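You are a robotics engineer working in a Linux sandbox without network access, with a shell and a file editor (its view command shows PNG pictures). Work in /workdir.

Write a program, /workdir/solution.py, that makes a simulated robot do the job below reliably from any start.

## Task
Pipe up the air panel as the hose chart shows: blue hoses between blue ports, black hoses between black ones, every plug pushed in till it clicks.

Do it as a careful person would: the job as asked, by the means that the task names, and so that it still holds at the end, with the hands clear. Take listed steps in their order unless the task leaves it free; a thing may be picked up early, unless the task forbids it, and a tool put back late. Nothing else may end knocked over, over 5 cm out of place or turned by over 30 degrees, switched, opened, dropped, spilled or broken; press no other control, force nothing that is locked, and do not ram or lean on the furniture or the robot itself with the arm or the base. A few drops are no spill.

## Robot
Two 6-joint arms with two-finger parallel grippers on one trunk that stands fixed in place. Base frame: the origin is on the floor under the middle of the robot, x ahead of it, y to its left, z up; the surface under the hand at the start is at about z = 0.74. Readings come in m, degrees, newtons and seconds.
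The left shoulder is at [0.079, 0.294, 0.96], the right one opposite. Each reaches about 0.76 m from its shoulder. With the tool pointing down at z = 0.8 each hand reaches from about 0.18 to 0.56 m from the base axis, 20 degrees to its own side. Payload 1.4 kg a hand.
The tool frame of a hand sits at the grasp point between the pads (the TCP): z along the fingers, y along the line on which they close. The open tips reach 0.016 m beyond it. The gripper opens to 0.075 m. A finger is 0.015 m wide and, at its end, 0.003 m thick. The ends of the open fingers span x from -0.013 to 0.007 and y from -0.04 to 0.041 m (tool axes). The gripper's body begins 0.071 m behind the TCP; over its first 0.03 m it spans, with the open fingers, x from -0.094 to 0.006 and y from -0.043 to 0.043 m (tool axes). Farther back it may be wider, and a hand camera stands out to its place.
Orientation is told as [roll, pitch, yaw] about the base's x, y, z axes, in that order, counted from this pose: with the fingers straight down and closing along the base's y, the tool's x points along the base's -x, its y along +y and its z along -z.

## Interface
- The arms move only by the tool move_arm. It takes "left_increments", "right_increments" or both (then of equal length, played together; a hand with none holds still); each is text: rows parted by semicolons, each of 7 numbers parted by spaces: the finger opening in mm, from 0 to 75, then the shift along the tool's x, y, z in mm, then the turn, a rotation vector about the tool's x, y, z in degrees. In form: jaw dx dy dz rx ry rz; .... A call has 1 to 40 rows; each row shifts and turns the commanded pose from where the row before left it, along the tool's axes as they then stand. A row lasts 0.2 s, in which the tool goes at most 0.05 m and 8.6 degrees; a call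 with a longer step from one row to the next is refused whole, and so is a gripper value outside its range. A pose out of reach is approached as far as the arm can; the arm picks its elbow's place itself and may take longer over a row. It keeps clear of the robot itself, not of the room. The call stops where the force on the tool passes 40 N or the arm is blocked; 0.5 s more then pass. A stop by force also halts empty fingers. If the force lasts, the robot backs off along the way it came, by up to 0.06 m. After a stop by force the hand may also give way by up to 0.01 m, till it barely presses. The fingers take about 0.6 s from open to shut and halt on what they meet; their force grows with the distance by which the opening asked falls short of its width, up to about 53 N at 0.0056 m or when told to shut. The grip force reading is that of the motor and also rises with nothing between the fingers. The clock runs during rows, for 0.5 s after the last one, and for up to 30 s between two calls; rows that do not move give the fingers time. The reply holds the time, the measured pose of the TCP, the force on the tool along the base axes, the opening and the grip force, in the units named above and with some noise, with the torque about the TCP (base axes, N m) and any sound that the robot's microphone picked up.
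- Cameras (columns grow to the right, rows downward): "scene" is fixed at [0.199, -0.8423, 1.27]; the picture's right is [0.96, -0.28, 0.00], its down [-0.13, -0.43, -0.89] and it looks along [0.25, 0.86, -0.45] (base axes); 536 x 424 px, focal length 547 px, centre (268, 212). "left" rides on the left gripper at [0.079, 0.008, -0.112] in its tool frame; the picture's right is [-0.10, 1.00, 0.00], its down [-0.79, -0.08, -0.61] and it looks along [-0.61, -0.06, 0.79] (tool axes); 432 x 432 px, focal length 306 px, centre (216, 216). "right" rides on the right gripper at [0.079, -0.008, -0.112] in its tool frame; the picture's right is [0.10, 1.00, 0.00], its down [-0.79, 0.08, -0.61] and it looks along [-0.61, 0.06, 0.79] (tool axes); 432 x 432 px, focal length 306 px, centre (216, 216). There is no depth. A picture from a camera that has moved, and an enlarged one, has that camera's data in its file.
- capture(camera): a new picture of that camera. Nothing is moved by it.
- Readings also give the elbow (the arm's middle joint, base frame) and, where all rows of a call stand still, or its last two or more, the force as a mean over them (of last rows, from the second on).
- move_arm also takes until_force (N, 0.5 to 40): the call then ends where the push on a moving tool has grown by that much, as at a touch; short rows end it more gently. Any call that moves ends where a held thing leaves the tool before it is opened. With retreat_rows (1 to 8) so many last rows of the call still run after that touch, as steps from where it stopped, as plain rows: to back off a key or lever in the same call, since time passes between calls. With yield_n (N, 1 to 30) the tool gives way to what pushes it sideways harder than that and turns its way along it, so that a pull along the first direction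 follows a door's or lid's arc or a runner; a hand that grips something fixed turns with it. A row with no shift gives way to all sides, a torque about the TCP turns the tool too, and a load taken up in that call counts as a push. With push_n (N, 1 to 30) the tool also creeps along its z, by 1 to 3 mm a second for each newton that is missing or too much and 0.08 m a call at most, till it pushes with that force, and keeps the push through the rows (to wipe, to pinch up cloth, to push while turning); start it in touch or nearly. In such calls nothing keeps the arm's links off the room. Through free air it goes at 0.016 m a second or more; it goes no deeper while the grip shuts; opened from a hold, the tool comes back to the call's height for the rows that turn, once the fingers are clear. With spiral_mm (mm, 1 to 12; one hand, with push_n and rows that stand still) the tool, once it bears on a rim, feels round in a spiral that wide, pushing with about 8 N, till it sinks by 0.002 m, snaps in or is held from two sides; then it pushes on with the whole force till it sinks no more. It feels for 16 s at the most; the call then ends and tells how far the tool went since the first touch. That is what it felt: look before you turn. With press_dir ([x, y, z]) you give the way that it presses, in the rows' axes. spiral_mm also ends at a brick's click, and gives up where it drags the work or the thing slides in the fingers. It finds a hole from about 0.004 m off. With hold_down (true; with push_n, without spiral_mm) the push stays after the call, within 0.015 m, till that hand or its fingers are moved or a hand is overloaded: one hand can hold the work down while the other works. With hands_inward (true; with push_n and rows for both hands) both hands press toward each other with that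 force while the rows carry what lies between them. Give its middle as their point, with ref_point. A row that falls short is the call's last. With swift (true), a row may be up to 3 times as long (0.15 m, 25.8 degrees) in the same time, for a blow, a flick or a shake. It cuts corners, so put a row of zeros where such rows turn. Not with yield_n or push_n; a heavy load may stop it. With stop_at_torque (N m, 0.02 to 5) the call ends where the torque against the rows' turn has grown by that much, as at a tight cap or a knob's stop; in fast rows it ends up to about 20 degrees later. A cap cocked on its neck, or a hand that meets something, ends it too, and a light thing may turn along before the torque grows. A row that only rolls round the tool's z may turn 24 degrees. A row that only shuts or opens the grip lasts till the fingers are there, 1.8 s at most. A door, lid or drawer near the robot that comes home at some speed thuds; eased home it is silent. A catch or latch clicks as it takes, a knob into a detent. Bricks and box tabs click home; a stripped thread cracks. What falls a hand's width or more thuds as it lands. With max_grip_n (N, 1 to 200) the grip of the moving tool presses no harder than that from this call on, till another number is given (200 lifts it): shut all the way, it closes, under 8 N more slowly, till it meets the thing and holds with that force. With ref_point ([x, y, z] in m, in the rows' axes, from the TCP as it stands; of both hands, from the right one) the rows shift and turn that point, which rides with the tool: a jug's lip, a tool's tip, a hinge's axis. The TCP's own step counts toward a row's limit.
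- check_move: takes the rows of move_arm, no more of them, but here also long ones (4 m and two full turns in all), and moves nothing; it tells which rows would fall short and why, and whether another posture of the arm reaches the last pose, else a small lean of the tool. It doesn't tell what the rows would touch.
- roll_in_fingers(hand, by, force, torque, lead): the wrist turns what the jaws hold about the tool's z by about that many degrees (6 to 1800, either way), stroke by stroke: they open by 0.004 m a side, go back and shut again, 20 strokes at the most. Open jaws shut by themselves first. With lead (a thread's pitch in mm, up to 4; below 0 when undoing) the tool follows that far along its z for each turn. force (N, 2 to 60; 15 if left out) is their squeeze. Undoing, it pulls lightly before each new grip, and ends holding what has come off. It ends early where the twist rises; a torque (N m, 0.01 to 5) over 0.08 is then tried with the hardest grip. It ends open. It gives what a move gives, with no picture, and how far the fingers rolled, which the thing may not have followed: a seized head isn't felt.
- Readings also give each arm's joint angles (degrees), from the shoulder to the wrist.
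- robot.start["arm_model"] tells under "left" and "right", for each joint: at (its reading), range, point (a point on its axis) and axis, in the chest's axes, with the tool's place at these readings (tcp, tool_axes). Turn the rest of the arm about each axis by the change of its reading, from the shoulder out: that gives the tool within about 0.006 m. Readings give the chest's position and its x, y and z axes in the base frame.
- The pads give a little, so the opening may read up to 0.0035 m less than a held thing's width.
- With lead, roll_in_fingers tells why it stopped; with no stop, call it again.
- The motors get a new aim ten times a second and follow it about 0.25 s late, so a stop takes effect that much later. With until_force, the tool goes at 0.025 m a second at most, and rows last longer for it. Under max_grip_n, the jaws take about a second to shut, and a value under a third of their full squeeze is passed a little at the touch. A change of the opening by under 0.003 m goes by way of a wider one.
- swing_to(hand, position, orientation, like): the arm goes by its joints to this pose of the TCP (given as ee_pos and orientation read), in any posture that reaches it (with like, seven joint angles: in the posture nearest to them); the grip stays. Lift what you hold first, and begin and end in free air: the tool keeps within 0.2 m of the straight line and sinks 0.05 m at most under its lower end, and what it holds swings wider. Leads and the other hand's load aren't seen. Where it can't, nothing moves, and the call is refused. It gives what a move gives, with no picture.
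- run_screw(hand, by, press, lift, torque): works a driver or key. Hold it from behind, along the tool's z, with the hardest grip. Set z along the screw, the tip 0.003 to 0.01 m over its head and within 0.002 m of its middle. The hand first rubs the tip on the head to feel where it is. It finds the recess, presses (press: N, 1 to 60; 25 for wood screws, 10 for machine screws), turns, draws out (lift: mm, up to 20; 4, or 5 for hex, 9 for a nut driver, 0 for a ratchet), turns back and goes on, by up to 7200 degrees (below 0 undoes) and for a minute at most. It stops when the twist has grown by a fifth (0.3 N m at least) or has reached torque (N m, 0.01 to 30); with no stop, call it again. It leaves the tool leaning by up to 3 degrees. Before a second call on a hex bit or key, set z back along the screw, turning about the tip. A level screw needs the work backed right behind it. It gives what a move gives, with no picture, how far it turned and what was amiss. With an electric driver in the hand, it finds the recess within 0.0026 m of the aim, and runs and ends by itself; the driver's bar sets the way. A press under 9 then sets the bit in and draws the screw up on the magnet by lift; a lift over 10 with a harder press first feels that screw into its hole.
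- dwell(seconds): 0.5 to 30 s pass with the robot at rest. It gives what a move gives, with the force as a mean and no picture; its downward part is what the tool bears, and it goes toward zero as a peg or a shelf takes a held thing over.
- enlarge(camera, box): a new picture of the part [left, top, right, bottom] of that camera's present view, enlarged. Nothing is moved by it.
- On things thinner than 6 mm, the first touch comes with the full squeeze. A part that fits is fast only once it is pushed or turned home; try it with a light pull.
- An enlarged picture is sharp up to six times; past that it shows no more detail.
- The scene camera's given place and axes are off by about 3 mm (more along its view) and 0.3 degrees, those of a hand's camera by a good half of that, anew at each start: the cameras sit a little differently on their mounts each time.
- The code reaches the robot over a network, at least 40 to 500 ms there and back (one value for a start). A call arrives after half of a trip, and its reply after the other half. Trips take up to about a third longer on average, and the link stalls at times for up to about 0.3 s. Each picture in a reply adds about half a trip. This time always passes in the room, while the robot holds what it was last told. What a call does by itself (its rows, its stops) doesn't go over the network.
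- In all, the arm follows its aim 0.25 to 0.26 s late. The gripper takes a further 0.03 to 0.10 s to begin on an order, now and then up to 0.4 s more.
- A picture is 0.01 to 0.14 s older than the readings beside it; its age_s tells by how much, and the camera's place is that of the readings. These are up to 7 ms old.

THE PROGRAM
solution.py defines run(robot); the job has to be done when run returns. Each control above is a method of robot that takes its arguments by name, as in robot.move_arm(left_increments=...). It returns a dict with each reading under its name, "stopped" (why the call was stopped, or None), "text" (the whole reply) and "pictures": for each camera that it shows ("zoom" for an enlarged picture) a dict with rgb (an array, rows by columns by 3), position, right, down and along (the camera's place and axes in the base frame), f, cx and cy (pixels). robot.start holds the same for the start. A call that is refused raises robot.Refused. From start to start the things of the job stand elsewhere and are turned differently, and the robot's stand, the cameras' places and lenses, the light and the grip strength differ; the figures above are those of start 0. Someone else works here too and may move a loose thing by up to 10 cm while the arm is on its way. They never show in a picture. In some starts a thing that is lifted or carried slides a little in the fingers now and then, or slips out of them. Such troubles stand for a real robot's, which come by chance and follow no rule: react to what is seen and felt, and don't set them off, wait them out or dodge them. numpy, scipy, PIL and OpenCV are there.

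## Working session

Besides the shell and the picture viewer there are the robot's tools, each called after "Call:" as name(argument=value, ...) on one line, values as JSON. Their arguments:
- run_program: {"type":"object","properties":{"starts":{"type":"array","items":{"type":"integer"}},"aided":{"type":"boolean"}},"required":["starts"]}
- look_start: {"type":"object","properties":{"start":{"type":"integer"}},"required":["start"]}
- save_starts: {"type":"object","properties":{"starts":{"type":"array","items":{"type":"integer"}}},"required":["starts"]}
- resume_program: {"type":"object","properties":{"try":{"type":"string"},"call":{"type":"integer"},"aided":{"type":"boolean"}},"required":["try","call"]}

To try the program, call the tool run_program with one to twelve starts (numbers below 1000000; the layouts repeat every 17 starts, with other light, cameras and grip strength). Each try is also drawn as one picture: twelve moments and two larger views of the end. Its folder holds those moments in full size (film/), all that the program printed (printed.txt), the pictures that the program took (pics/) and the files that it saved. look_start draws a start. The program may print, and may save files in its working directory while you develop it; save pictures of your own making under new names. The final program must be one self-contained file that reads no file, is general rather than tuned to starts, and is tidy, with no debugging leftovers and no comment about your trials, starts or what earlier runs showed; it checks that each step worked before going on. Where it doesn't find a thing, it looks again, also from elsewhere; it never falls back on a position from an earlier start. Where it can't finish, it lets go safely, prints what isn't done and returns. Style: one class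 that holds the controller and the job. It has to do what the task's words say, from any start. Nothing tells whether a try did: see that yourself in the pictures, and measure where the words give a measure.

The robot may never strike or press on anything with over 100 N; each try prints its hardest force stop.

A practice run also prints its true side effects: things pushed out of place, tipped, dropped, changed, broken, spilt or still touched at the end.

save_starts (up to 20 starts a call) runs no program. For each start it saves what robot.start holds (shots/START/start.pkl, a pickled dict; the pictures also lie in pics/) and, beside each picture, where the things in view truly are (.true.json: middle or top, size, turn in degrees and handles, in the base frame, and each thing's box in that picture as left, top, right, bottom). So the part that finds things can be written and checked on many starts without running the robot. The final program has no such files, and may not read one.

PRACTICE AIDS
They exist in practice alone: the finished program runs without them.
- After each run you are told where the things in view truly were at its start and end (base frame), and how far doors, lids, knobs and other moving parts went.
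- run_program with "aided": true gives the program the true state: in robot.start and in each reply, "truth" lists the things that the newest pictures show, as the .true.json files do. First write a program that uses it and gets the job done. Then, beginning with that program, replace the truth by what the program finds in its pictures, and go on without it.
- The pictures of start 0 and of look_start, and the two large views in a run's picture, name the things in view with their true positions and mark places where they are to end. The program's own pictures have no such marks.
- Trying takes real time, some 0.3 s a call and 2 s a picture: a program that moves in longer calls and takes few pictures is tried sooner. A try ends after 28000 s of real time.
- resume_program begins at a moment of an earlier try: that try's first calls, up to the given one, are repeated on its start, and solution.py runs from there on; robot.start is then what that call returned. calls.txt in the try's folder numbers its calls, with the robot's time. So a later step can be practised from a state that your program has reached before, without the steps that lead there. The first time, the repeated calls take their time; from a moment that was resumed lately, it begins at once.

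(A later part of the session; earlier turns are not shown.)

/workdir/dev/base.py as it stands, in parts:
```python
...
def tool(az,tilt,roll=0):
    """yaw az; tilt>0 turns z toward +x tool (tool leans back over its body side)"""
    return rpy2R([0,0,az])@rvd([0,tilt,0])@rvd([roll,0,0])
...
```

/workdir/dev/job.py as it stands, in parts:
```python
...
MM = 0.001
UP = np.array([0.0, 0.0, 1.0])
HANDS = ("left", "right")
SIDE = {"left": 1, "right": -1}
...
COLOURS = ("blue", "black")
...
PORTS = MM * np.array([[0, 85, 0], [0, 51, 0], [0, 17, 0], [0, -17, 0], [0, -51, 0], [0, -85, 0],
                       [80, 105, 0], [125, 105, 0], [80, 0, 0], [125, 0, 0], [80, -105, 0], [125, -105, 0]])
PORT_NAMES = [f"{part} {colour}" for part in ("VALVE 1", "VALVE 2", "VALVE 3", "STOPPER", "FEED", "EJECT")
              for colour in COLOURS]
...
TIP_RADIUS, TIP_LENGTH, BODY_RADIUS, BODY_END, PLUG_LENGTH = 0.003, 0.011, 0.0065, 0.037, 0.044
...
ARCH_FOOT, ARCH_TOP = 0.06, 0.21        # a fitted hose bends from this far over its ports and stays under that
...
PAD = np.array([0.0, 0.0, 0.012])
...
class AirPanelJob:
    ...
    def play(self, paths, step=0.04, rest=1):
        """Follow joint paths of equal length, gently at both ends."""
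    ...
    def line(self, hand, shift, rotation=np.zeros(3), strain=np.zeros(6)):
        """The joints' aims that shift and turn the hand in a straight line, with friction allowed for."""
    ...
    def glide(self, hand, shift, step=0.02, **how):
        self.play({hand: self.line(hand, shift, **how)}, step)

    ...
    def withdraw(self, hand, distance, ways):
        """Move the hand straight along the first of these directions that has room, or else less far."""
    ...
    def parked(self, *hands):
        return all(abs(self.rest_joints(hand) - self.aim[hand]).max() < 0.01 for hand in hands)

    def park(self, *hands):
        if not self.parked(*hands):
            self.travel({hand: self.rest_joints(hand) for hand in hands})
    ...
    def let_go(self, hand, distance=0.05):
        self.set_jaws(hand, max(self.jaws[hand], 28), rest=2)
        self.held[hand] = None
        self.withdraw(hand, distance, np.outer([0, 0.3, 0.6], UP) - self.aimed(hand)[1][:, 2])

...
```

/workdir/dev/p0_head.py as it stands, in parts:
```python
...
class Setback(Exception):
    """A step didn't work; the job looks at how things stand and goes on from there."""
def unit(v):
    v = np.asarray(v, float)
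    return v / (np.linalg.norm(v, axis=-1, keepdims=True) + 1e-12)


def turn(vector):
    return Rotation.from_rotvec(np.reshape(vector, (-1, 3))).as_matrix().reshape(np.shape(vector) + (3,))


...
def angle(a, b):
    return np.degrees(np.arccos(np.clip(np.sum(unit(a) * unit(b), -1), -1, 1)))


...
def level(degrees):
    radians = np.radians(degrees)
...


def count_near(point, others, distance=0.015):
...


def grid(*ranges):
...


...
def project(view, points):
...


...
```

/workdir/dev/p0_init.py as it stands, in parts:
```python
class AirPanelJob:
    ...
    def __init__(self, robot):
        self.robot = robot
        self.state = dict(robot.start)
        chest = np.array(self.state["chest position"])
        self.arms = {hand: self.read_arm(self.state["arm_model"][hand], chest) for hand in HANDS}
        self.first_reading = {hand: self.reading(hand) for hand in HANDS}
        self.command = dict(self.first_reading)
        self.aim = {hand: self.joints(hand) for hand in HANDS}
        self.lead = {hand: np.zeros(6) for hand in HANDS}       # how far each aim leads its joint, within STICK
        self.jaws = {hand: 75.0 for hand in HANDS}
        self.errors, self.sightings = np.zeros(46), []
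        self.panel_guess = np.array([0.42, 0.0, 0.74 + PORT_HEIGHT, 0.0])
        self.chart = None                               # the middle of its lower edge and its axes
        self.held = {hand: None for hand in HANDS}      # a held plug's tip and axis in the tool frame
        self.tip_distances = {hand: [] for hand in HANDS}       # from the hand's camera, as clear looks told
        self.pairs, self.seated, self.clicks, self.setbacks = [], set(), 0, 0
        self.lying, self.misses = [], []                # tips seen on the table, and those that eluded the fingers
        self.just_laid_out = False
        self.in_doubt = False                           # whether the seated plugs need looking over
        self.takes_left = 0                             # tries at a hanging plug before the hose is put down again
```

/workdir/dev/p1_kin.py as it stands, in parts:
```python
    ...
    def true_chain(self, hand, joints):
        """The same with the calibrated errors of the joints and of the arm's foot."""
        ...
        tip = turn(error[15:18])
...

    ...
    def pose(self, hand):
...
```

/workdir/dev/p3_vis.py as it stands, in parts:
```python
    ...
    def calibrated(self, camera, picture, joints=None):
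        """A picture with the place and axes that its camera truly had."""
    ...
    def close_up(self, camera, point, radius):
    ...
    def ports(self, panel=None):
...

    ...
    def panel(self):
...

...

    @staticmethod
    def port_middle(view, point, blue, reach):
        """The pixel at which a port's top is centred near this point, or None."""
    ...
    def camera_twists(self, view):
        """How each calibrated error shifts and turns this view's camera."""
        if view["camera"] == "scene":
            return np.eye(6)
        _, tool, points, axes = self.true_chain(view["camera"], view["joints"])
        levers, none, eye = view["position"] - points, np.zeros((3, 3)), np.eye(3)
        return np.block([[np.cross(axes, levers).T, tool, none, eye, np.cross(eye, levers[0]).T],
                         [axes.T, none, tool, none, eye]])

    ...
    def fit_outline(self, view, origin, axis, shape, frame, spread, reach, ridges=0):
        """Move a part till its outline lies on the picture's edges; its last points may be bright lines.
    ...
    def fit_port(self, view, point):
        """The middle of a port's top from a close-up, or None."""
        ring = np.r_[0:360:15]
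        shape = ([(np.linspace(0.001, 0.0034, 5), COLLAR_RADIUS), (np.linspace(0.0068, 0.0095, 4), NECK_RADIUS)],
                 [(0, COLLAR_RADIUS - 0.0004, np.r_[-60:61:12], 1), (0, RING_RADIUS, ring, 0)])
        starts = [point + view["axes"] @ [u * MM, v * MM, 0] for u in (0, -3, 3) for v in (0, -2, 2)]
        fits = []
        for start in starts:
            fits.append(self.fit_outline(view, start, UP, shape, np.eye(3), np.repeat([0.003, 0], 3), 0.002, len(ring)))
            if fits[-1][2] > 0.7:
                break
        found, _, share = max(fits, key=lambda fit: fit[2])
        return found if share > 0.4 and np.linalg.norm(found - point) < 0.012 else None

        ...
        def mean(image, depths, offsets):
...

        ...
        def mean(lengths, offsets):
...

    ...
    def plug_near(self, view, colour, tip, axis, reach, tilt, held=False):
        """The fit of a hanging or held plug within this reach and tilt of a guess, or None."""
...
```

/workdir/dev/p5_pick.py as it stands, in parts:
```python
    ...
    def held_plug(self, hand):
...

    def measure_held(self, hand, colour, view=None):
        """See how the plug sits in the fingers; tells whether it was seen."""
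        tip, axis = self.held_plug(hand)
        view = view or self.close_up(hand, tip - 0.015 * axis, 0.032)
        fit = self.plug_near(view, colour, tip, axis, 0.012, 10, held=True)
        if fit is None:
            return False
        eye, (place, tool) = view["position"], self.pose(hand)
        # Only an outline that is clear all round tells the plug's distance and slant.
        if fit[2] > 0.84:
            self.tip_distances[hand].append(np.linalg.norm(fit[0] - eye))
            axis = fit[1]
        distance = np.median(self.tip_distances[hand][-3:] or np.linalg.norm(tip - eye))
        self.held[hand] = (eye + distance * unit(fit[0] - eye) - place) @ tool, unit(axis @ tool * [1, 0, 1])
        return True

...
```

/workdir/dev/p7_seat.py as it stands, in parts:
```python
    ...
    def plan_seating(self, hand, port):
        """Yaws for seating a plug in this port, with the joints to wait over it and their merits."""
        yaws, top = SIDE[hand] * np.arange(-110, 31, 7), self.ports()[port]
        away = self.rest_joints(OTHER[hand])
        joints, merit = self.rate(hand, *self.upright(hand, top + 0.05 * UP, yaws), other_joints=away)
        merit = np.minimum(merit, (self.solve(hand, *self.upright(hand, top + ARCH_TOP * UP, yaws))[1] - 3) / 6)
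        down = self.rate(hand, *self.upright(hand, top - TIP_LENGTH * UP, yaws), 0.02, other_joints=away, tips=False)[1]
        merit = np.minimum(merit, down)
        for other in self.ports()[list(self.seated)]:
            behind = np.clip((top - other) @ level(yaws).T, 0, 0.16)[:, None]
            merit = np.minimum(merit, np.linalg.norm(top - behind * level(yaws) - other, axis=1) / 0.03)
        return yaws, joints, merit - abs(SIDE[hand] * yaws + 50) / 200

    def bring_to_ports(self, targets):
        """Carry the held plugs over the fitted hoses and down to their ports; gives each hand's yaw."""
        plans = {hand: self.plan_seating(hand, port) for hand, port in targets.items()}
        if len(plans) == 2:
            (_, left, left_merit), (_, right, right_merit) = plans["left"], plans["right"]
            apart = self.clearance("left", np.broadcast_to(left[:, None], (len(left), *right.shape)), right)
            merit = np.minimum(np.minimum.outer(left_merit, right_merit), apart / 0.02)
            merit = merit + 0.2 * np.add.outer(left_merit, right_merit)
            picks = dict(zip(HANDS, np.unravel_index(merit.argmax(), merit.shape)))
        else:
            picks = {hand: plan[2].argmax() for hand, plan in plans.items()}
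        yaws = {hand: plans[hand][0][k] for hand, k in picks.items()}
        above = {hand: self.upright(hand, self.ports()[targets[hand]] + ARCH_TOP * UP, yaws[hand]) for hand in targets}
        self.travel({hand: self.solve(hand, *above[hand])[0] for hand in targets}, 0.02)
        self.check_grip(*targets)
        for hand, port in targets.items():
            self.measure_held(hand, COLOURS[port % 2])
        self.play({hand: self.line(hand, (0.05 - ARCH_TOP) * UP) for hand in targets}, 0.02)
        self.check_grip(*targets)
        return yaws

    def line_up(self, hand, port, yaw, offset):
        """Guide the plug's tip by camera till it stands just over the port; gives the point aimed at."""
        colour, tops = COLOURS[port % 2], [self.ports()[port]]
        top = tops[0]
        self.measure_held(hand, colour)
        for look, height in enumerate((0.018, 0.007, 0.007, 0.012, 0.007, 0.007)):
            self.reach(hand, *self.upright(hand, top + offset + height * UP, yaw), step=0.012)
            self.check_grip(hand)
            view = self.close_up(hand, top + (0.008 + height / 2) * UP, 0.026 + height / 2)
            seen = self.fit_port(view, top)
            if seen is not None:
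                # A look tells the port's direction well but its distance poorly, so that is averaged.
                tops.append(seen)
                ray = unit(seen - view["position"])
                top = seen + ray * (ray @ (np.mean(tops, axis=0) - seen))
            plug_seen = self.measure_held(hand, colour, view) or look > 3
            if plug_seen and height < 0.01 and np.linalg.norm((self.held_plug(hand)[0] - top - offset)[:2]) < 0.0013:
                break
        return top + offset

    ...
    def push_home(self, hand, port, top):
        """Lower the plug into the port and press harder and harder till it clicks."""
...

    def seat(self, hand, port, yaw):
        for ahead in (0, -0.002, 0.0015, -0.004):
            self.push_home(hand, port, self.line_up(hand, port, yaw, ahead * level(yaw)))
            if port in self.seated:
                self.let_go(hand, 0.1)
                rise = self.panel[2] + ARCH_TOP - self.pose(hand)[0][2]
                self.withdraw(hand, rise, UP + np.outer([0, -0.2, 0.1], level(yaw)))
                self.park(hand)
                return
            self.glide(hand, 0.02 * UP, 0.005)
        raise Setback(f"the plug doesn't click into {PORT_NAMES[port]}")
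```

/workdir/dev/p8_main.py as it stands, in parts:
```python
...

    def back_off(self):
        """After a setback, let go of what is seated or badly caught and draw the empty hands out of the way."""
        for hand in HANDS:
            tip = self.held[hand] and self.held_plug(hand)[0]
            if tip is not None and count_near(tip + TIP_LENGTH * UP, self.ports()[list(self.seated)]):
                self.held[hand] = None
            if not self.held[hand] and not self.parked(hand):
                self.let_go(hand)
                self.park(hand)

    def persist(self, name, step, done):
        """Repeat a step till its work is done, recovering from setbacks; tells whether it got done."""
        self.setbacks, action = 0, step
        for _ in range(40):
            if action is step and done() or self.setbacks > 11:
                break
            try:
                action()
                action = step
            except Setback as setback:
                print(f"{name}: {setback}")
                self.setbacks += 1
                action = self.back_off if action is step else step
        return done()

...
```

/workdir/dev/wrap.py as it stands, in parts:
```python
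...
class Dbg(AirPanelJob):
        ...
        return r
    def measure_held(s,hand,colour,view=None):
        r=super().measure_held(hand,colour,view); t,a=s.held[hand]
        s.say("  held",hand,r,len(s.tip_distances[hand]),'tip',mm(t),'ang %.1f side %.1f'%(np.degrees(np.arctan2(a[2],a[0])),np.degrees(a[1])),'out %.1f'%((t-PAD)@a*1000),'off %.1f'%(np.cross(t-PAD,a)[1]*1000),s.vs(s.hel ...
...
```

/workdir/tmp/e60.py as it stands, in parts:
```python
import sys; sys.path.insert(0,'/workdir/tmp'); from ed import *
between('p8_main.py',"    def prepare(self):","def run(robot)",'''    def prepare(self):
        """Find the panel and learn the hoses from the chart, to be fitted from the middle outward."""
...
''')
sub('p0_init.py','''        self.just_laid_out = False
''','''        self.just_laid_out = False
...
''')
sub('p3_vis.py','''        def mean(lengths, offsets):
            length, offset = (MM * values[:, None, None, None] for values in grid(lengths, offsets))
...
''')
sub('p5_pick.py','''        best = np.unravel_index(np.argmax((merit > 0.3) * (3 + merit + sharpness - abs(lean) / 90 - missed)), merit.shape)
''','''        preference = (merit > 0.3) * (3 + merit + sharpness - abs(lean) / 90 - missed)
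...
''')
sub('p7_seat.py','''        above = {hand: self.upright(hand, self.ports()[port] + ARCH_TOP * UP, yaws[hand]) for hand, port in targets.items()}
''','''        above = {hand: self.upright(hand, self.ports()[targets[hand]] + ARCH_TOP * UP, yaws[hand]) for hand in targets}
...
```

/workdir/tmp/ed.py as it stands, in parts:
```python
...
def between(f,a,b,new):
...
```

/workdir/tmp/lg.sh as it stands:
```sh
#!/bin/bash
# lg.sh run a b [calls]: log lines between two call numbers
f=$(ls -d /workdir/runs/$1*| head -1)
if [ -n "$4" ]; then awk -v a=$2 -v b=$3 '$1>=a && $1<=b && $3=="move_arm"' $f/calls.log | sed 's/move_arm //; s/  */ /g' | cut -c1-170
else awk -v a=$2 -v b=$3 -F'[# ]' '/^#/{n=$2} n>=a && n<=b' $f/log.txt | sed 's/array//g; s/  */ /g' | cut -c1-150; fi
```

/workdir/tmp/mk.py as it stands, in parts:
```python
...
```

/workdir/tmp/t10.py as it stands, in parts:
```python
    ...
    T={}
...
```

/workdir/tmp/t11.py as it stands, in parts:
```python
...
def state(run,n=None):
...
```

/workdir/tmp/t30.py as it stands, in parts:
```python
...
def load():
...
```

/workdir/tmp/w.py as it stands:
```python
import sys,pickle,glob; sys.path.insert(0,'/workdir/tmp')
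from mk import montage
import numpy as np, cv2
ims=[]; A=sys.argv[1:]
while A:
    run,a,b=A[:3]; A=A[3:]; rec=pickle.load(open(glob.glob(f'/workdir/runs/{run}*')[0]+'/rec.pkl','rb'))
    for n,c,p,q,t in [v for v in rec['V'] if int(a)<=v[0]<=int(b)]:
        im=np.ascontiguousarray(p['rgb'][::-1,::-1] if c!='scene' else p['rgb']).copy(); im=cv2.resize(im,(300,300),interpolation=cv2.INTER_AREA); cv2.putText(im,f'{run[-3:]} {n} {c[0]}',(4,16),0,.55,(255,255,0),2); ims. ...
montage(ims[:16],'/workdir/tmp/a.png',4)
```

View /workdir/tmp/a.png

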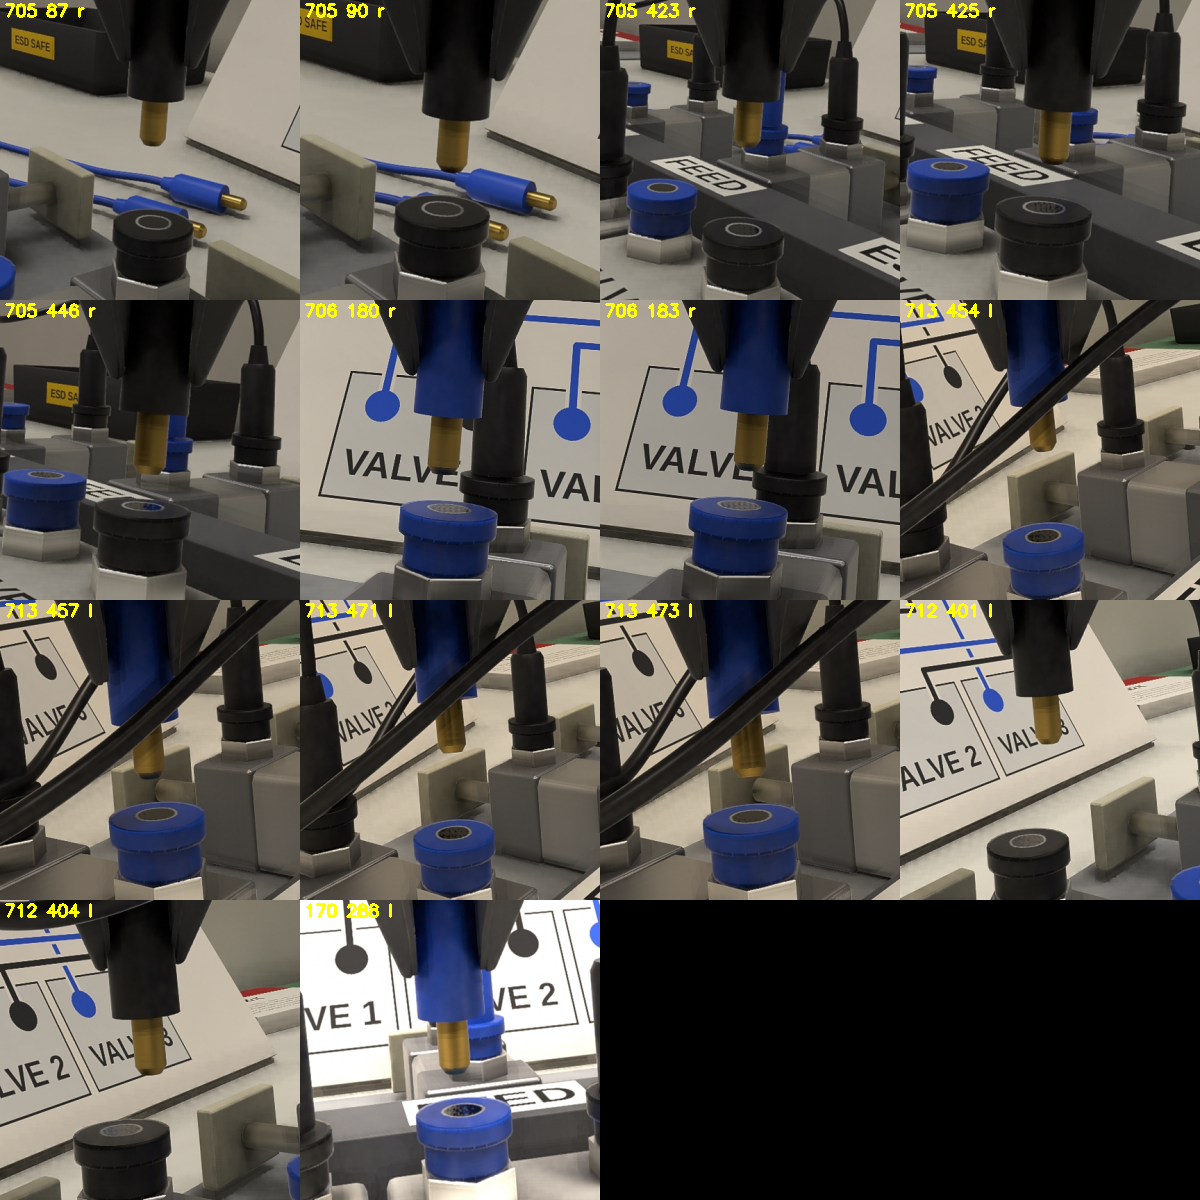

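```bash
cd /workdir/tmp && cat t11.py && cat > t57.py <<'E'
from t11 import *
import time
j,rec=state('036_start1712')
for n,c,p,q,T in rec['V']:
    if n in(401,404,501,504):
        v=j.calibrated(c,p,q); pt=j.ports()[7 if n<450 else 6]; ring=np.r_[0:360:15]
        shape = ([(np.linspace(0.001, 0.0034, 5), COLLAR_RADIUS), (np.linspace(0.0068, 0.0095, 4), NECK_RADIUS)],[(0, COLLAR_RADIUS - 0.0004, np.r_[-60:61:12], 1), (0, RING_RADIUS, ring, 0)])
        o=[]; t=time.time()
        for u in (0,-3,3,-6,6):
            for w in (0,-2,2):
                f=j.fit_outline(v,pt+v['axes']@[u*MM,w*MM,0],UP,shape,np.eye(3),np.repeat([0.003, 0], 3), 0.002, len(ring)); o.append((round(f[2],2),u,w,((f[0]-pt)@v['axes']*1000).round(1)))
        print(n,time.time()-t,sorted(o,key=lambda a:-a[0])[:3])
E
python3 t57.py; cat > t58.py <<'E'
from t11 import *
import sys,re
rows=[]
for d in sorted(sum((glob.glob('/workdir/runs/%s_*'%a) for a in sys.argv[1:]),[])):
    run=d.split('/')[-1]; rec=pickle.load(open(d+'/rec.pkl','rb')); L=open(d+'/log.txt').read(); V=rec['V']
    seat=[np.array(t['centre']) for n,c,p,q,T in V for t in T or [] if 'plug' in t['name'] and .8065<t['centre'][2]<.8085 and t['tilt']<3]; seat=np.array(seat)
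    for m in re.finditer(r'#(\d+) t\d+\s+pushed (\w+) (\w+) calls (\d+) gap \[(.*?)\]',L):
        n0=int(m[1])-int(m[4]); g=np.array(m[5].split(),float)*MM
        n,c,p,q,T=[v for v in V if v[0]<=n0][-1]; ax=np.array(p['along']); ah=unit(ax*[1,1,0])
        P=[t for t in T if 'plug' in t['name'] and .815<t['centre'][2]<.84]
        if len(P)!=1 or P[0]['tilt']>4: continue
        ctr=np.array(P[0]['centre']); near=seat[np.linalg.norm((seat-ctr)[:,:2],axis=1)<.012]
        if not len(near): continue
        e=(ctr-g-near.mean(0))*1000; rows.append((m[3]=='True',e@ah,e@np.cross(UP,ah),e[2]-11,int(m[4]),run[-4:],int(m[1]),m[2][0]))
R=np.array([r[:5] for r in rows],float); print(len(R),'ok',R[:,0].sum(),'mean',R[:,1:4].mean(0),'sd',R[:,1:4].std(0))
for h in 'lr': 
    k=np.array([r[-1]==h for r in rows]); print(h,R[k,1:4].mean(0),R[k,1:4].std(0))
for r in rows:
    if not r[0] or np.hypot(r[1],r[2])>2.6: print(r[0],np.round(r[1:5],1),*r[5:])
E
python3 t58.py 033 035 036
```

```text
from t10 import *
def state(run,n=None):
    rec=pickle.load(open(f'/workdir/runs/{run}/rec.pkl','rb'))
    r=R(); r.start=rec['start']; j=AirPanelJob(r); j.__dict__.update(rec['snaps'][n or max(rec['snaps'])]); return j,rec
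if __name__=='__main__':
  j,rec=state('018_start5'); print(j.chart[0],heading(j.chart[1][:,0]))
  print([(n,t['centre'][2],t['tilt']) for n,c,p,q,T in rec['V'] for t in T or [] if 'plug' in t['name'] and np.linalg.norm(np.array(t['centre'])-[.45,.065,.81])<.012][::3])
  j.jaws['left']=28; j.aim['right']=j.rest_joints('right')
  for c,hd in (([.662,.078,.7475],-76),([.7,.091,.7475],-74)):
    c=np.array(c)-[.005,.005,0]
    for sk in (0,15,30,45):
        ax=level(float(hd+sk)); ways=np.column_stack(grid([180,0],np.arange(-50,51,10),np.arange(-48,49,6)))
        pl,T=j.grasp_pose(c+.022*ax,ax,ways.T); q,m=j.solve('left',pl,T); cl=j.clearance('left',q,tips=False); ok=(m>3)&(cl>0)
        o=np.argsort(abs(ways[:,2])+1000*~ok)[:4]; print(c,sk,[(ways[k].tolist(),round(m[k]),round(cl[k]*1000)) for k in o if ok[k]])
401 0.14597797393798828 [(np.float64(0.85), 6, -2, array([ 6.6, -3.6,  2.2])), (np.float64(0.28), 3, -2, array([ 1.7, -0.6, -2.5])), (np.float64(0.26), 0, -2, array([ 1.1, -3.6,  3.1]))]
404 0.14915847778320312 [(np.float64(0.42), 6, -2, array([ 7. , -2.5,  1.2])), (np.float64(0.4), 3, -2, array([ 1.8, -1.8, -1.9])), (np.float64(0.38), 3, 0, array([ 1.7, -0.7,  0.6]))]
501 0.1443781852722168 [(np.float64(0.96), 6, 0, array([ 6.5, -0.1,  3.6])), (np.float64(0.96), 6, 2, array([ 6.5, -0.1,  3.5])), (np.float64(0.53), 6, -2, array([ 6.4, -2.3,  3.8]))]
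504 0.14910387992858887 [(np.float64(1.0), 6, 0, array([ 6.7, -2.2,  3.8])), (np.float64(1.0), 6, -2, array([ 6.7, -2.2,  3.8])), (np.float64(0.38), 6, 2, array([ 6.2,  2.9, -4.5]))]
237 ok 228.0 mean [-0.348  -0.0417  0.186 ] sd [1.1745 0.713  0.6284]
l [-0.7314 -0.0014  0.3302] [1.3105 0.9483 0.7026]
r [ 0.0197 -0.0804  0.0478] [0.8829 0.3614 0.5111]
False [0.4 0.3 0.7 8. ] t170 296 l
True [-3.2 -0.2  1.   7. ] t179 157 l
True [-2.7  0.3  1.8  7. ] 1703 754 l
False [ 0.4 -0.5 -0.   8. ] 1705 98 r
False [ 1.9 -0.5  0.   8. ] 1705 433 r
False [-3.7 -0.2  0.4  8. ] 1705 454 r
False [0.6 0.  0.2 8. ] 1706 191 r
True [-3.3  0.5  1.4  8. ] 1712 170 l
False [-3.1 -6.2  4.   8. ] 1712 412 l
True [-3.9  0.3  1.   7. ] 1712 429 l
False [-5.1 -6.3  2.6  8. ] 1712 512 l
False [-7.2  0.3  1.4  8. ] 1712 717 l
True [-5.  -0.1  0.4  9. ] 1712 739 l
False [-1.2  0.9  0.   8. ] 1713 465 l
```

```bash
cd /workdir/tmp && cat > t59.py <<'E'
from t11 import *
import sys,re,time
def scan(run,ns,hand,col,ref):
    j,rec=state(run); L=open(f'/workdir/runs/{run}/log.txt').read()
    m=re.search(r'#%d t\d+\s+held %s \w+ \d+ tip \[(.*?)\] ang (\S+)'%(ref,hand),L); tip0=np.array(m[1].split(),float)*MM; a=np.radians(float(m[2])); ax0=np.array([np.cos(a),0,np.sin(a)])
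    for n,c,p,q,T in rec['V']:
        if n in ns and c==hand:
            v=j.calibrated(c,p,q); place,tool=j.true_chain(hand,q)[:2]; o=[]; t=time.time()
            tr=re.search(r'#%d t\d+\s+held %s.*tilt (\S+)'%(n,hand),L)[1]
            for s in range(-24,49,12):
                sw=turn([0,np.radians(s),0]); f=j.plug_near(v,col,place+tool@(PAD+sw@(tip0-PAD)),tool@sw@ax0,.012,10,True)
                if f: b=f[1]@tool; o.append('%d:%.2f(%.0f)'%(s,f[2],np.degrees(a-np.arctan2(b[2],b[0]))))
            print(run[-4:],n,tr,'%.1fs'%(time.time()-t),*o)
scan('036_start1712',(494,501,504,518,522,539,546,560,564,579,595),'left','blue',494)
scan('036_start1713',(454,457,467,471,473,483,487),'left','blue',450)
scan('036_start1705',(419,423,435,439,443,456),'right','black',419)
E
python3 t59.py; grep -h chart ../runs/036_start17{12,13,05}/log.txt | cut -c80-; tail -n +1 ../runs/036_start1712/log.txt | awk -F'[# ]' '$2>=600 && $2<=770' | grep "STEP\|held left\|pushed\|grip" | sed 's/side.*err/err/' | cut -c1-110 | awk 'NR%3==0' | head -20
```

```text
1712 494 1/2 0.1s -24:0.63(-22) -12:0.68(-12) 0:1.00(-0) 12:0.70(12) 24:0.89(25) 36:0.81(29) 48:0.55(49)
1712 501 0/1 0.1s -24:0.66(-21) -12:0.61(-12) 0:0.69(0) 12:0.58(4) 24:0.51(24) 36:0.55(36) 48:0.53(47)
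1712 504 0/1 0.1s -24:0.69(-19) -12:0.61(-11) 0:0.64(0) 12:0.61(5) 24:0.64(26) 36:0.55(32) 48:0.49(47)
1712 518 0/8 0.1s -24:0.53(-23) -12:0.58(-10) 0:0.71(5) 12:0.77(13) 24:0.68(22) 36:0.57(35) 48:0.60(51)
1712 522 0/8 0.1s -24:0.58(-22) -12:0.61(-16) 0:0.64(3) 12:0.66(9) 24:0.64(23) 36:0.45(36) 48:0.64(42)
1712 539 1/20 0.1s -24:0.53(-22) -12:0.54(-13) 0:0.66(4) 12:0.77(15) 24:0.72(21) 36:0.58(40) 48:0.57(46)
1712 546 0/20 0.1s -24:0.51(-25) -12:0.66(-8) 0:0.66(2) 12:0.68(8) 24:0.70(23) 36:0.62(36) 48:0.68(45)
1712 560 0/35 0.1s -24:0.49(-25) -12:0.69(-14) 0:0.69(-4) 12:0.55(12) 24:0.81(31) 36:0.72(41) 48:0.70(44)
1712 564 0/35 0.1s -24:0.46(-27) -12:0.71(-14) 0:0.64(-1) 12:0.57(13) 24:0.79(31) 36:0.77(33) 48:0.57(47)
1712 579 0/42 0.1s -24:0.46(-27) -12:0.46(-7) 0:0.59(-7) 12:0.58(12) 24:0.94(37) 36:1.00(39) 48:0.91(43)
1712 595 1/46 0.1s -24:0.49(-21) -12:0.58(-15) 0:0.49(-1) 12:0.60(12) 36:0.91(44) 48:0.91(45)
1713 454 0/2 0.1s -24:0.46(-26) -12:0.44(-13) 0:0.59(1) 12:0.72(16) 24:0.66(23)
1713 457 0/1 0.1s -24:0.61(-20) -12:0.51(-17) 0:0.64(1) 12:0.64(14) 24:0.64(23) 36:0.55(37) 48:0.60(47)
1713 467 2/12 0.1s -24:0.63(-24) -12:0.64(-12) 0:0.59(-3) 12:0.77(12) 24:0.66(22) 36:0.60(39) 48:0.60(42)
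1713 471 0/14 0.1s -24:0.63(-28) -12:0.54(-12) 0:0.68(5) 12:0.72(12) 24:0.58(23) 36:0.53(36) 48:0.51(47)
1713 473 0/14 0.1s -24:0.58(-19) -12:0.59(-17) 0:0.54(-6) 12:0.72(12) 24:0.58(24) 36:0.64(37) 48:0.55(47)
1713 483 2/10 0.1s -24:0.58(-28) -12:0.63(-13) 0:0.64(-2) 12:0.79(12) 24:0.62(22) 36:0.60(35) 48:0.57(47)
1713 487 0/11 0.1s -24:0.56(-25) -12:0.53(-13) 0:0.51(2) 12:0.70(11) 24:0.58(24) 36:0.58(36) 48:0.58(46)
1705 419 1/1 0.2s -24:0.56(-26) 0:0.88(-0) 12:0.75(12) 36:0.55(36) 48:0.43(50)
1705 423 0/1 0.2s -24:0.58(-22) -12:0.61(-10) 0:0.66(1) 12:0.64(13) 24:0.64(23) 36:0.55(36) 48:0.62(47)
1705 435 4/8 0.2s -24:0.59(-24) 0:0.83(2) 12:0.94(11) 24:0.74(23) 36:0.58(36) 48:0.57(48)
1705 439 0/4 0.2s -12:0.58(-11) 0:0.83(5) 12:0.87(11) 24:0.62(24) 36:0.43(35) 48:0.70(47)
1705 443 0/4 0.2s -24:0.54(-26) -12:0.64(-10) 0:0.83(5) 12:0.81(12) 24:0.64(23) 36:0.60(37) 48:0.66(49)
1705 456 0/4 0.2s -24:0.63(-20) -12:0.66(-14) 0:0.78(3) 12:0.75(14) 24:0.74(22) 36:0.60(36) 48:0.68(47)
 -0.067   0.797   0.0087] [12, 6, 10, 7, 11, 11, 8, 7, 7, 9, 11]
 -0.1682  0.7946  0.005 ] [12, 10, 11, 11, 11, 11, 7, 9, 10, 9, 10]
 -0.0203  0.7964 -0.0026] [12, 8, 12, 10, 10, 11, 7, 7, 10, 8, 10]
#605 t968   held left True 3 tip [11.7  0.5 31. ] ang 38.3 err [ 5.5 -4.8 -2.4] tilt 0/46
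#614 t985   held left True 3 tip [10.9  0.5 30.6] ang 38.3 err [ 5.  -5.7 -0.8] tilt 1/48
#623 t993   held left True 3 tip [11.   0.5 30.8] ang 38.3 err [ 4.1 -7.4 -1. ] tilt 0/48
#632 t1013   held left True 3 tip [11.  -0.1 30.4] ang 38.3 err [ 5.5 -6.2 -0.1] tilt 1/49
#639 t1018   held left True 3 tip [11.2  0.9 30.7] ang 38.3 err [ 5.3 -5.3 -2.2] tilt 0/48
#648 t1035   held left True 3 tip [10.5  0.1 30.7] ang 38.3 err [ 5.8 -5.7 -0.2] tilt 1/50
#657 t1043   held left True 3 tip [10.8  0.2 30. ] ang 38.3 err [ 4.1 -6.9 -0.7] tilt 0/49
#667 t1055 STEP (4, 6) held ['left', 'right'] seated [0, 1, 2, 3, 5, 7, 8, 9, 10, 11]
#687 t1096   held left True 1 tip [28.4  3.1 22.2] ang 27.8 err [-6.3 -2.   3.7] tilt 16/16
#692 t1109   held left True 3 tip [28.   2.5 22.4] ang 27.7 err [-0.9  4.7 -0.1] tilt 1/0
#698 t1113   held left False 3 tip [28.2  2.8 22.2] ang 27.7 err [-2.   3.8 -1.1] tilt 0/0
#709 t1123   held left True 3 tip [28.6  2.4 22.1] ang 27.7 err [-0.2  4.4 -0.2] tilt 0/0
#723 t1143   held left True 4 tip [28.2  2.4 22.2] ang 25.3 err [-0.9  0.2 -1.2] tilt 0/2
#739 t1164  pushed left True calls 9 gap [0.3 0.3 6.6] true miss (ahead,left) [-4.9  0.1] tilt 2
```

```bash
cd /workdir && cat > tmp/e61.py <<'E'
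import sys; sys.path.insert(0,'/workdir/tmp'); from ed import *
between('p3_vis.py',"        starts = [point + view[\"axes\"] @ [u * MM","    @staticmethod\n    def best_plugs",'''        best = 0.38, None
        for u, v in sorted(zip(*grid(np.arange(-9, 10, 3), np.arange(-4, 5, 2))), key=np.linalg.norm):
            found, _, share = self.fit_outline(view, point + view["axes"] @ [u * MM, v * MM, 0], UP, shape, np.eye(3),
                                               np.repeat([0.003, 0], 3), 0.002, len(ring))
            best = max(best, (share - 12 * np.linalg.norm(found - point), found), key=lambda fit: fit[0])
            if best[0] > 0.68:
                break
        return best[1]

''')
between('p5_pick.py',"    def measure_held(","        eye, (place, tool) = view",'''    def measure_held(self, hand, colour, view=None, slants=(0,)):
        """See how the plug sits in the fingers, where it may have swung by these angles; tells whether it was seen."""
        (tip, axis), (place, tool) = self.held_plug(hand), self.pose(hand)
        view, pivot = view or self.close_up(hand, tip - 0.015 * axis, 0.032), place + tool @ PAD
        fits = [self.plug_near(view, colour, pivot + swing @ (tip - pivot), swing @ axis, 0.012, 10, held=True)
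                for swing in turn(np.outer(np.radians(slants), tool[:, 1]))]
        if not any(fits):
            return False
        fit = fits[np.argmax([fit[2] - 0.07 * bool(slant) if fit else 0 for fit, slant in zip(fits, slants)])]
''')
sub('p5_pick.py','''        eye, (place, tool) = view["position"], self.pose(hand)
''','''        eye = view["position"]
''','''        if fit[2] > 0.84:
''','''        if fit[2] > 0.84:
            if angle(fit[1], axis) > 6:
                self.tip_distances[hand] = []
''')
sub('p7_seat.py','''            self.measure_held(hand, COLOURS[port % 2])
        self.play(''','''            self.measure_held(hand, COLOURS[port % 2], slants=np.arange(-36, 49, 12) if self.failed[port] else (0,))
        self.play(''','''        return yaws, joints, merit - abs(SIDE[hand] * yaws + 50) / 200
''','''        return yaws, joints, merit - abs(SIDE[hand] * yaws + (50, 50, 20, 80)[self.failed[port] % 4]) / 200
''','''            plug_seen = self.measure_held(hand, colour, view) or look > 3
            if plug_seen and height < 0.01 and np.linalg.norm((self.held_plug(hand)[0] - top - offset)[:2]) < 0.0013:
                break
''','''            sure = self.measure_held(hand, colour, view) and len(tops) > 1 or look > 3
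            if sure and height < 0.01 and np.linalg.norm((self.held_plug(hand)[0] - top - offset)[:2]) < 0.0013:
                break
        if len(tops) == 1 and self.failed[port] < 4:
            raise Setback(f"the port {PORT_NAMES[port]} isn't to be seen")
''')
between('p7_seat.py',"    def seat(self",None,'''    def seat(self, hand, port, yaw):
        ahead = (0, 0, -0.002, 0.002, -0.004)[self.failed[port] % 5]
        self.failed[port] += 1
        self.push_home(hand, port, self.line_up(hand, port, yaw, ahead * level(yaw)))
        if port not in self.seated:
            self.glide(hand, 0.02 * UP, 0.005)
            raise Setback(f"the plug doesn't click into {PORT_NAMES[port]}")
        self.let_go(hand, 0.1)
        rise = self.panel[2] + ARCH_TOP - self.pose(hand)[0][2]
        self.withdraw(hand, rise, UP + np.outer([0, -0.2, 0.1], level(yaw)))
        self.park(hand)
''')
sub('p7_seat.py','self.failed[','self.tries[','''        if len(tops) == 1 and self.tries[port] < 4:''','''        if len(tops) == 1 and self.tries[port] < 5:''')
sub('p0_init.py','''        self.just_laid_out = False
''','''        self.tries = [0] * len(PORTS)                   # how often a plug was aimed at each port
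        self.just_laid_out = False
''')
between('p8_main.py',"    def back_off(self):","    def persist(",'''    def back_off(self):
        """After a setback, let go of what is seated or badly caught and draw the hands out of the way."""
        rises = {}
        for hand in filter(self.held.get, HANDS):
            tip = self.held_plug(hand)[0]
            if count_near(tip + TIP_LENGTH * UP, self.ports()[list(self.seated)]):
                self.held[hand] = None
            elif count_near(tip, self.ports() + 0.03 * UP, 0.045):
                rises[hand] = (self.panel[2] + ARCH_TOP - 0.01 - tip[2]) * UP
        for hand in HANDS:
            if not self.held[hand] and not self.parked(hand):
                self.let_go(hand)
                self.park(hand)
        if rises:
            self.play({hand: self.line(hand, rise) for hand, rise in rises.items()}, 0.015)

''')
sub('wrap.py','''    def measure_held(s,hand,colour,view=None):
        r=super().measure_held(hand,colour,view);''','''    def measure_held(s,hand,colour,view=None,**k):
        r=super().measure_held(hand,colour,view,**k);''')
E
python3 tmp/e61.py && python3 dev/build.py && python3 tmp/lint.py; cd tmp; cat > t60.py <<'E'
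from t11 import *
import sys,re,time
same=0; t=time.time()
for d in sorted(sum((glob.glob('/workdir/runs/%s_*'%a) for a in sys.argv[1:]),[])):
    run=d.split('/')[-1]; j,rec=state(run); L=open(d+'/log.txt').read(); V={v[0]:v for v in rec['V']}
    for m in re.finditer(r'#(\d+) t\d+\s+port (None|\(array\(\[(.*?)\]\), array\(\[(.*?)\]\))',L):
        n,c,p,q,T=V[int(m[1])]; v=j.calibrated(c,p,q)
        if m[3]: old=np.array(m[3].split(','),float); g=old-np.array(m[4].split(','),float)*MM
        else:
            old=None; px=np.array(p['rgb'].shape[1::-1])/2; P=j.ports(); g=P[np.argmin(np.linalg.norm(project(v,P+.014*UP)-px,axis=1)+1000*abs(np.linalg.norm(P-v['position'],axis=1)-.16))]
        new=j.fit_port(v,g)
        if old is not None and new is not None and np.linalg.norm(new-old)<.0012: same+=1
        else: print(run[-4:],n,None if old is None else ((old-g)@v['axes']*1000).round(1),None if new is None else ((new-g)@v['axes']*1000).round(1))
print(same,time.time()-t)
E
python3 t60.py 034 035 036 | head -40; python3 t51.py 036_start1701 1 | cut -c1-900;  python3 t51.py 036_start1706 3 | cut -c1-900
```

```text
unused ['__init__']
attrs []
long []
[] 0
t193 411 [ 1.8 -0.9 -2.1] [ 1.7 -2.3 -2.4]
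t174 70 [ 1.4 -1.7  2.2] [ 1.5 -1.2  1. ]
1706 554 [-0.8 -0.5  2.4] [-0.7 -0.1  1.1]
1712 401 None [ 6.6 -3.6  2.2]
1712 404 None [ 6.8 -4.3  2.5]
1712 501 None [ 6.5 -0.1  3.6]
1712 504 None [ 6.7 -2.2  3.8]
1712 600 None [ 6.7 -2.4  4. ]
1712 616 None [ 6.3 -2.5  4. ]
1712 619 [ 5.9  0.1 -0.8] [ 6.2 -1.2  4.1]
1712 635 None [ 6.6 -1.   3.9]
1712 651 None [ 7.  -2.7  3.4]
1712 695 None [ 6.8 -3.8  4.2]
1712 697 None [ 5.4 -4.1  4. ]
1712 698 None [ 5.3 -3.9  4.2]
1712 702 None [ 6.7 -2.4  3.8]
1712 706 [ 4.3  1.4 -9.1] [ 5.4 -3.7  3.6]
1713 362 None None
1715 167 [-1.9 -1.4 -0.6] [-1.8 -2.9 -0.5]
554 19.385666131973267
[(111, 0.808, 2), (116, 0.808, 2), (118, 0.808, 2), (121, 0.808, 2), (126, 0.808, 2), (132, 0.808, 2), (134, 0.808, 2), (135, 0.808, 2), (137, 0.808, 2), (138, 0.808, 2), (140, 0.808, 2), (143, 0.808, 2), (150, 0.808, 2), (156, 0.808, 2), (158, 0.808, 2), (160, 0.808, 2), (162, 0.808, 2), (164, 0.808, 2), (165, 0.808, 2), (167, 0.808, 2), (170, 0.808, 2), (172, 0.808, 2), (178, 0.808, 2), (183, 0.808, 2), (186, 0.808, 2), (188, 0.808, 2), (194, 0.808, 2), (200, 0.808, 2), (202, 0.808, 2), (203, 0.808, 2), (205, 0.808, 2), (206, 0.808, 2), (208, 0.808, 2), (212, 0.808, 2), (222, 0.808, 2), (228, 0.808, 2), (230, 0.808, 2), (233, 0.808, 2), (236, 0.808, 2), (238, 0.808, 2), (240, 0.808, 2), (241, 0.808, 2), (243, 0.808, 2), (247, 0.808, 2), (251, 0.808, 2), (257, 0.808, 2), (262, 0.808, 2), (265, 0.808, 2), (268, 0.808, 2), (274, 0.808, 2), (280, 0.808, 2), (282, 0.808, 2), (283, 0.808, 2)
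[(286, 0.807, 1), (291, 0.807, 0), (294, 0.807, 0), (298, 0.807, 0), (304, 0.807, 0), (310, 0.807, 0), (312, 0.807, 0), (313, 0.807, 0), (315, 0.807, 0), (316, 0.807, 0), (318, 0.807, 0), (319, 0.807, 0), (321, 0.807, 0), (322, 0.807, 0), (324, 0.807, 0), (327, 0.807, 0), (335, 0.807, 0), (341, 0.807, 0), (345, 0.807, 0), (347, 0.807, 0), (350, 0.807, 0), (352, 0.807, 0), (355, 0.807, 0), (356, 0.807, 0), (358, 0.807, 0), (361, 0.807, 0), (363, 0.807, 0), (365, 0.807, 0), (372, 0.807, 0), (376, 0.807, 0), (380, 0.807, 0), (384, 0.807, 0), (390, 0.807, 0), (396, 0.807, 0), (398, 0.807, 0), (399, 0.807, 0), (401, 0.807, 0), (402, 0.807, 0), (404, 0.807, 0), (407, 0.807, 0), (414, 0.807, 0), (420, 0.807, 0), (424, 0.807, 0), (426, 0.807, 0), (430, 0.807, 0), (432, 0.807, 0), (435, 0.807, 0), (436, 0.807, 0), (438, 0.807, 0), (441, 0.807, 0), (444, 0.807, 0), (450, 0.807, 0), (455, 0.807, 0)
```

```bash
cd /workdir/tmp; cat > t51.py <<'E'
from t11 import *
import sys
run,k=sys.argv[1],int(sys.argv[2]); j,rec=state(run); P=j.ports()[k]
s=[(n,t['centre'],t['tilt']) for n,c,p,q,T in rec['V'] for t in T or [] if 'plug' in t['name'] and np.linalg.norm((np.array(t['centre'])-P-.012*UP)*[.8,.8,1])<.012]
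print([a for a,b in zip(s,[(0,0,0)]+s) if a[1:]!=b[1:]][:25])
E
python3 t51.py 036_start1701 1;  python3 t51.py 036_start1706 3; cd ..; tmp/lg.sh 036_start1701 375 417 | grep "pushed\|at ports\|STEP"; tmp/lg.sh 036_start1706 540 611 | grep -v "held\|port (\|hanging"; python3 tmp/w.py 036_start1701 384 416 036_start1706 575 611
```

```text
[(111, [0.399, -0.019, 0.808], 2), (121, [0.4, -0.019, 0.808], 2), (395, [0.4, -0.019, 0.809], 1)]
[(286, [0.35, -0.037, 0.807], 1), (291, [0.35, -0.037, 0.807], 0), (582, [0.351, -0.036, 0.809], 3)]
#376 t653 STEP (5, 7) held ['left', 'right'] seated [0, 1, 2, 3, 8, 9, 10, 11]
#380 t665 at ports {'left': 7, 'right': 5} {'left': -47, 'right': 47}
#395 t682 pushed left True calls 6 gap [-0.6 -0.9 6.4] true miss (ahead,left) [-0.2 1. ] tilt 1
#413 t712 pushed right True calls 6 gap [-0.6 0.7 7.1] true miss (ahead,left) [-0. 0.5] tilt 3
#417 t722 STEP (4, 6) held [] seated [0, 1, 2, 3, 5, 7, 8, 9, 10, 11]
#541 t1043 grip right c [0.297 0.215 0.897] err [-5. -0. 0.9] tilt 6/5 w 0.0118
#546 t1056 at ports {'left': 6, 'right': 4} {'left': -47, 'right': 19}
#560 t1075 !! move_arm None snap
#562 t1077 pushed left True calls 6 gap [-0.6 0.7 6.5] true miss (ahead,left) [-0.5 -0. ] tilt 0
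STOPPER blue: a move was out of reach
STOPPER blue: a move was refused
#582 t1113 LOOSE 3 [0.351, -0.036, 0.809] 3
#585 t1121 at ports {'right': 4} {'right': 19}
#596 t1136 !! move_arm None snap
#598 t1138 pushed right True calls 5 gap [-1.2 0.5 7.5] true miss (ahead,left) [ 2.2 -0.2] tilt 0
#611 t1170 CHECK from 601 struck set() mouths []
All twelve plugs have clicked in.
#611 t1170 END seated [0, 1, 2, 3, 4, 5, 6, 7, 8, 9, 10, 11]
```

View /workdir/tmp/a.png

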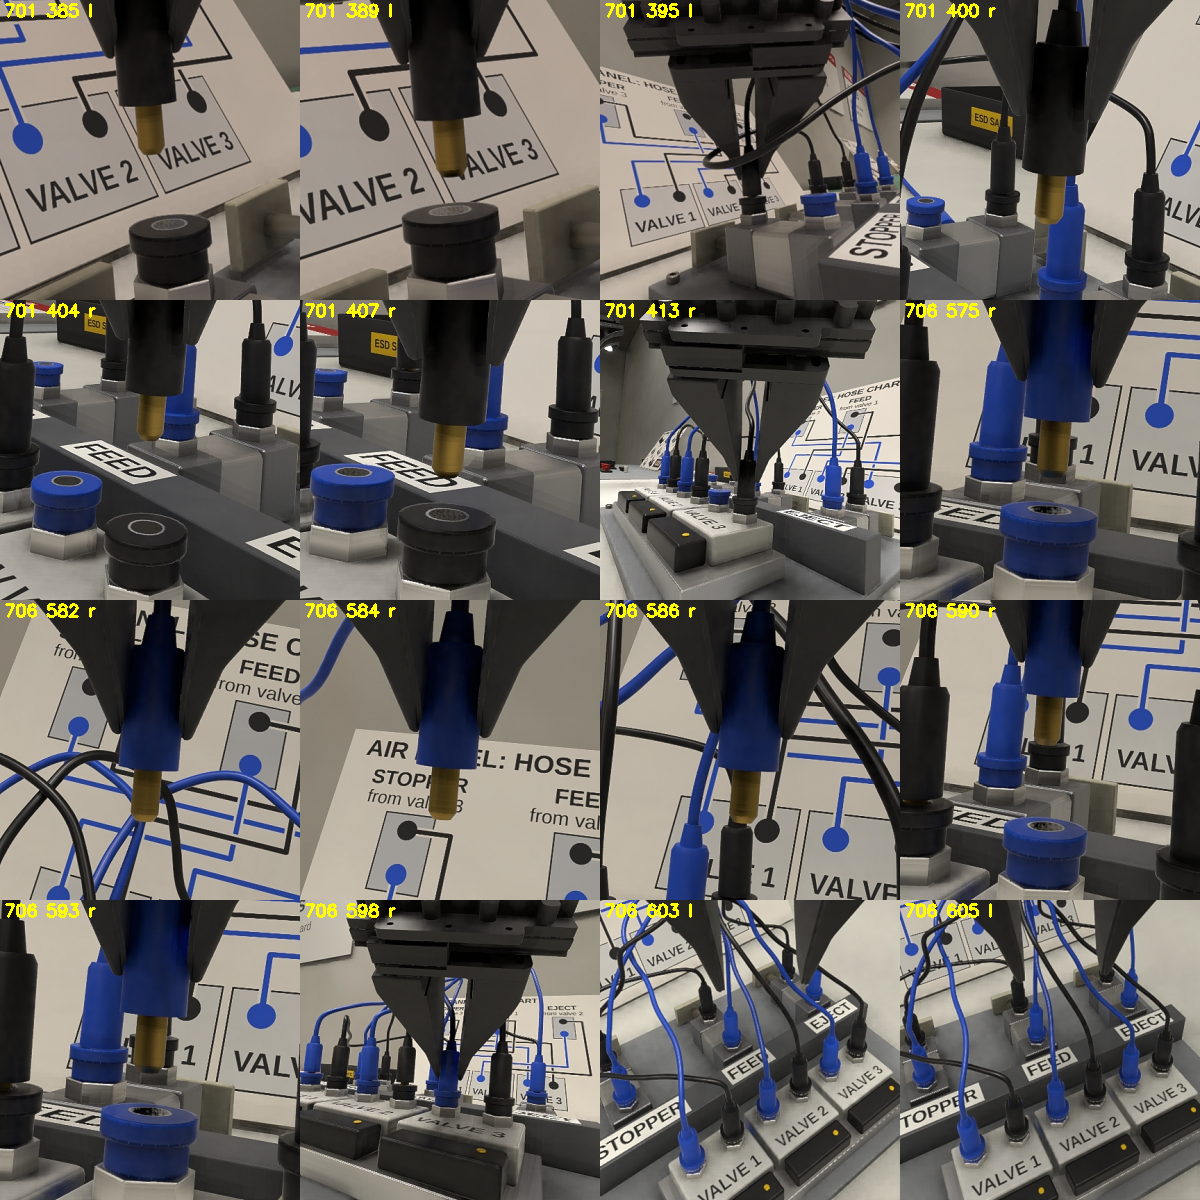

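```bash
cd /workdir && tmp/lg.sh 036_start1706 566 586 c; awk '$1>=574 && $1<=583' runs/036_start1706/text.log | sed "s/'\(left\|right\)_mean force': '[^']*',//g" | cut -c1-330; sed -n '575,584p' runs/036_start1706/calls.txt | cut -c1-250; grep -A12 "^57[6-9] \|^58[0-1] " runs/036_start1706/full.log | grep "t:\|right_joint"; python3 - <<'E'
import pickle
r=pickle.load(open('/workdir/runs/036_start1706/rec.pkl','rb')); print(r['start']['arm_model']['right']['range'])
E
```

```text
566 1089.5 | l [0.302 0.358 1.038] lag [ 2.3 -1.6 -1.4] F [-4.0, -1.3, -4.3] w 27.7 
568 1091.9 | r [ 0.333 -0.072 0.845] lag [-4.3 -2.5 -4. ] F [-0.7, -0.3, 4.4] w 11.7 
569 1093.2 | r [ 0.334 -0.07 0.847] lag [-2.6 -4.5 -3.2] F [-2.5, -2.9, 1.7] w 11.7 
570 1094.5 | r [ 0.332 -0.071 0.845] lag [-0.5 -2.7 -0.4] F [-1.1, 0.3, 3.1] w 11.7 
572 1096.5 | r [ 0.334 -0.069 0.834] lag [-2.9 -5.2 -3.7] F [-3.1, -3.0, 3.4] w 11.7 
574 1098.5 | r [ 0.335 -0.07 0.833] lag [-4. -1.8 -3.9] F [0.8, 1.3, 2.8] w 11.7 
576 1100.9 | r [ 0.339 -0.067 0.826] lag [-1.2 0.3 1.3] F [-2.0, -2.5, 5.4] w 11.7 
577 1103.0 | r [ 0.335 -0.067 0.826] lag [ 7.4 6.4 11.8] F [2.6, -1.4, 0.1] w 11.7 
578 1104.9 | r [ 0.336 -0.07 0.824] lag [14.4 12.3 21.4] F [-0.9, 2.1, 7.9] w 11.7 
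579 1106.6 | r [ 0.335 -0.07 0.823] lag [18.7 16.5 27.5] F [-2.7, -2.0, 13.6] w 11.7 
580 1108.0 | r [ 0.334 -0.071 0.822] lag [22.9 20.1 34.6] F [-2.6, 0.8, 15.9] w 11.7 
581 1113.2 | r [ 0.338 -0.059 0.999] lag [ 3.2 11. -39.8] F [0.5, -0.5, -4.1] w 11.7 
583 1117.2 | r [ 0.332 -0.071 1.036] lag [-1.6 -1.2 -1.8] F [2.7, 4.0, 2.4] w 11.7 
585 1121.0 | r [ 0.334 -0.071 0.875] lag [ 0.9 -2.3 -0. ] F [-1.1, -0.4, 4.0] w 11.7 
574 {"right joints allow a turn about the tool's z of": '[100.0, -140.0]'}
576 {"right joints allow a turn about the tool's z of": '[100.0, -140.0]'}
577 {"right joints allow a turn about the tool's z of": '[100.0, -120.0]'}
578 {"right joints allow a turn about the tool's z of": '[20.0, -110.0]'}
579 {"right joints allow a turn about the tool's z of": '[0.0, -100.0]'}
580 {'right hand out of reach, approached as far as the arm can': "row 3 (row 3: the arm would meet the robot's body; short by 0.003 m and 1.0 degrees)", "right joints allow a turn about the tool's z of": '[0.0, -100.0]'}
581 {"right joints allow a turn about the tool's z of": '[90.0, -150.0]'}
583 {"right joints allow a turn about the tool's z of": '[100.0, -140.0]'}
575 1098.8 s enlarge
576 1100.9 s move_arm
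577 1103.0 s move_arm
578 1104.9 s move_arm
579 1106.6 s move_arm
580 1108.0 s move_arm
581 1113.2 s move_arm
582 1113.7 s enlarge
583 1117.2 s move_arm
584 1117.5 s enlarge
578 t: 1104.9
579 t: 1106.6
580 t: 1108.0
581 t: 1113.2
[[-148.0, 173.0], [-88.0, 118.0], [0.0, 0.0], [2.0, 175.0], [-88.0, 88.0], [2.0, 178.0], [-118.0, 118.0]]
```

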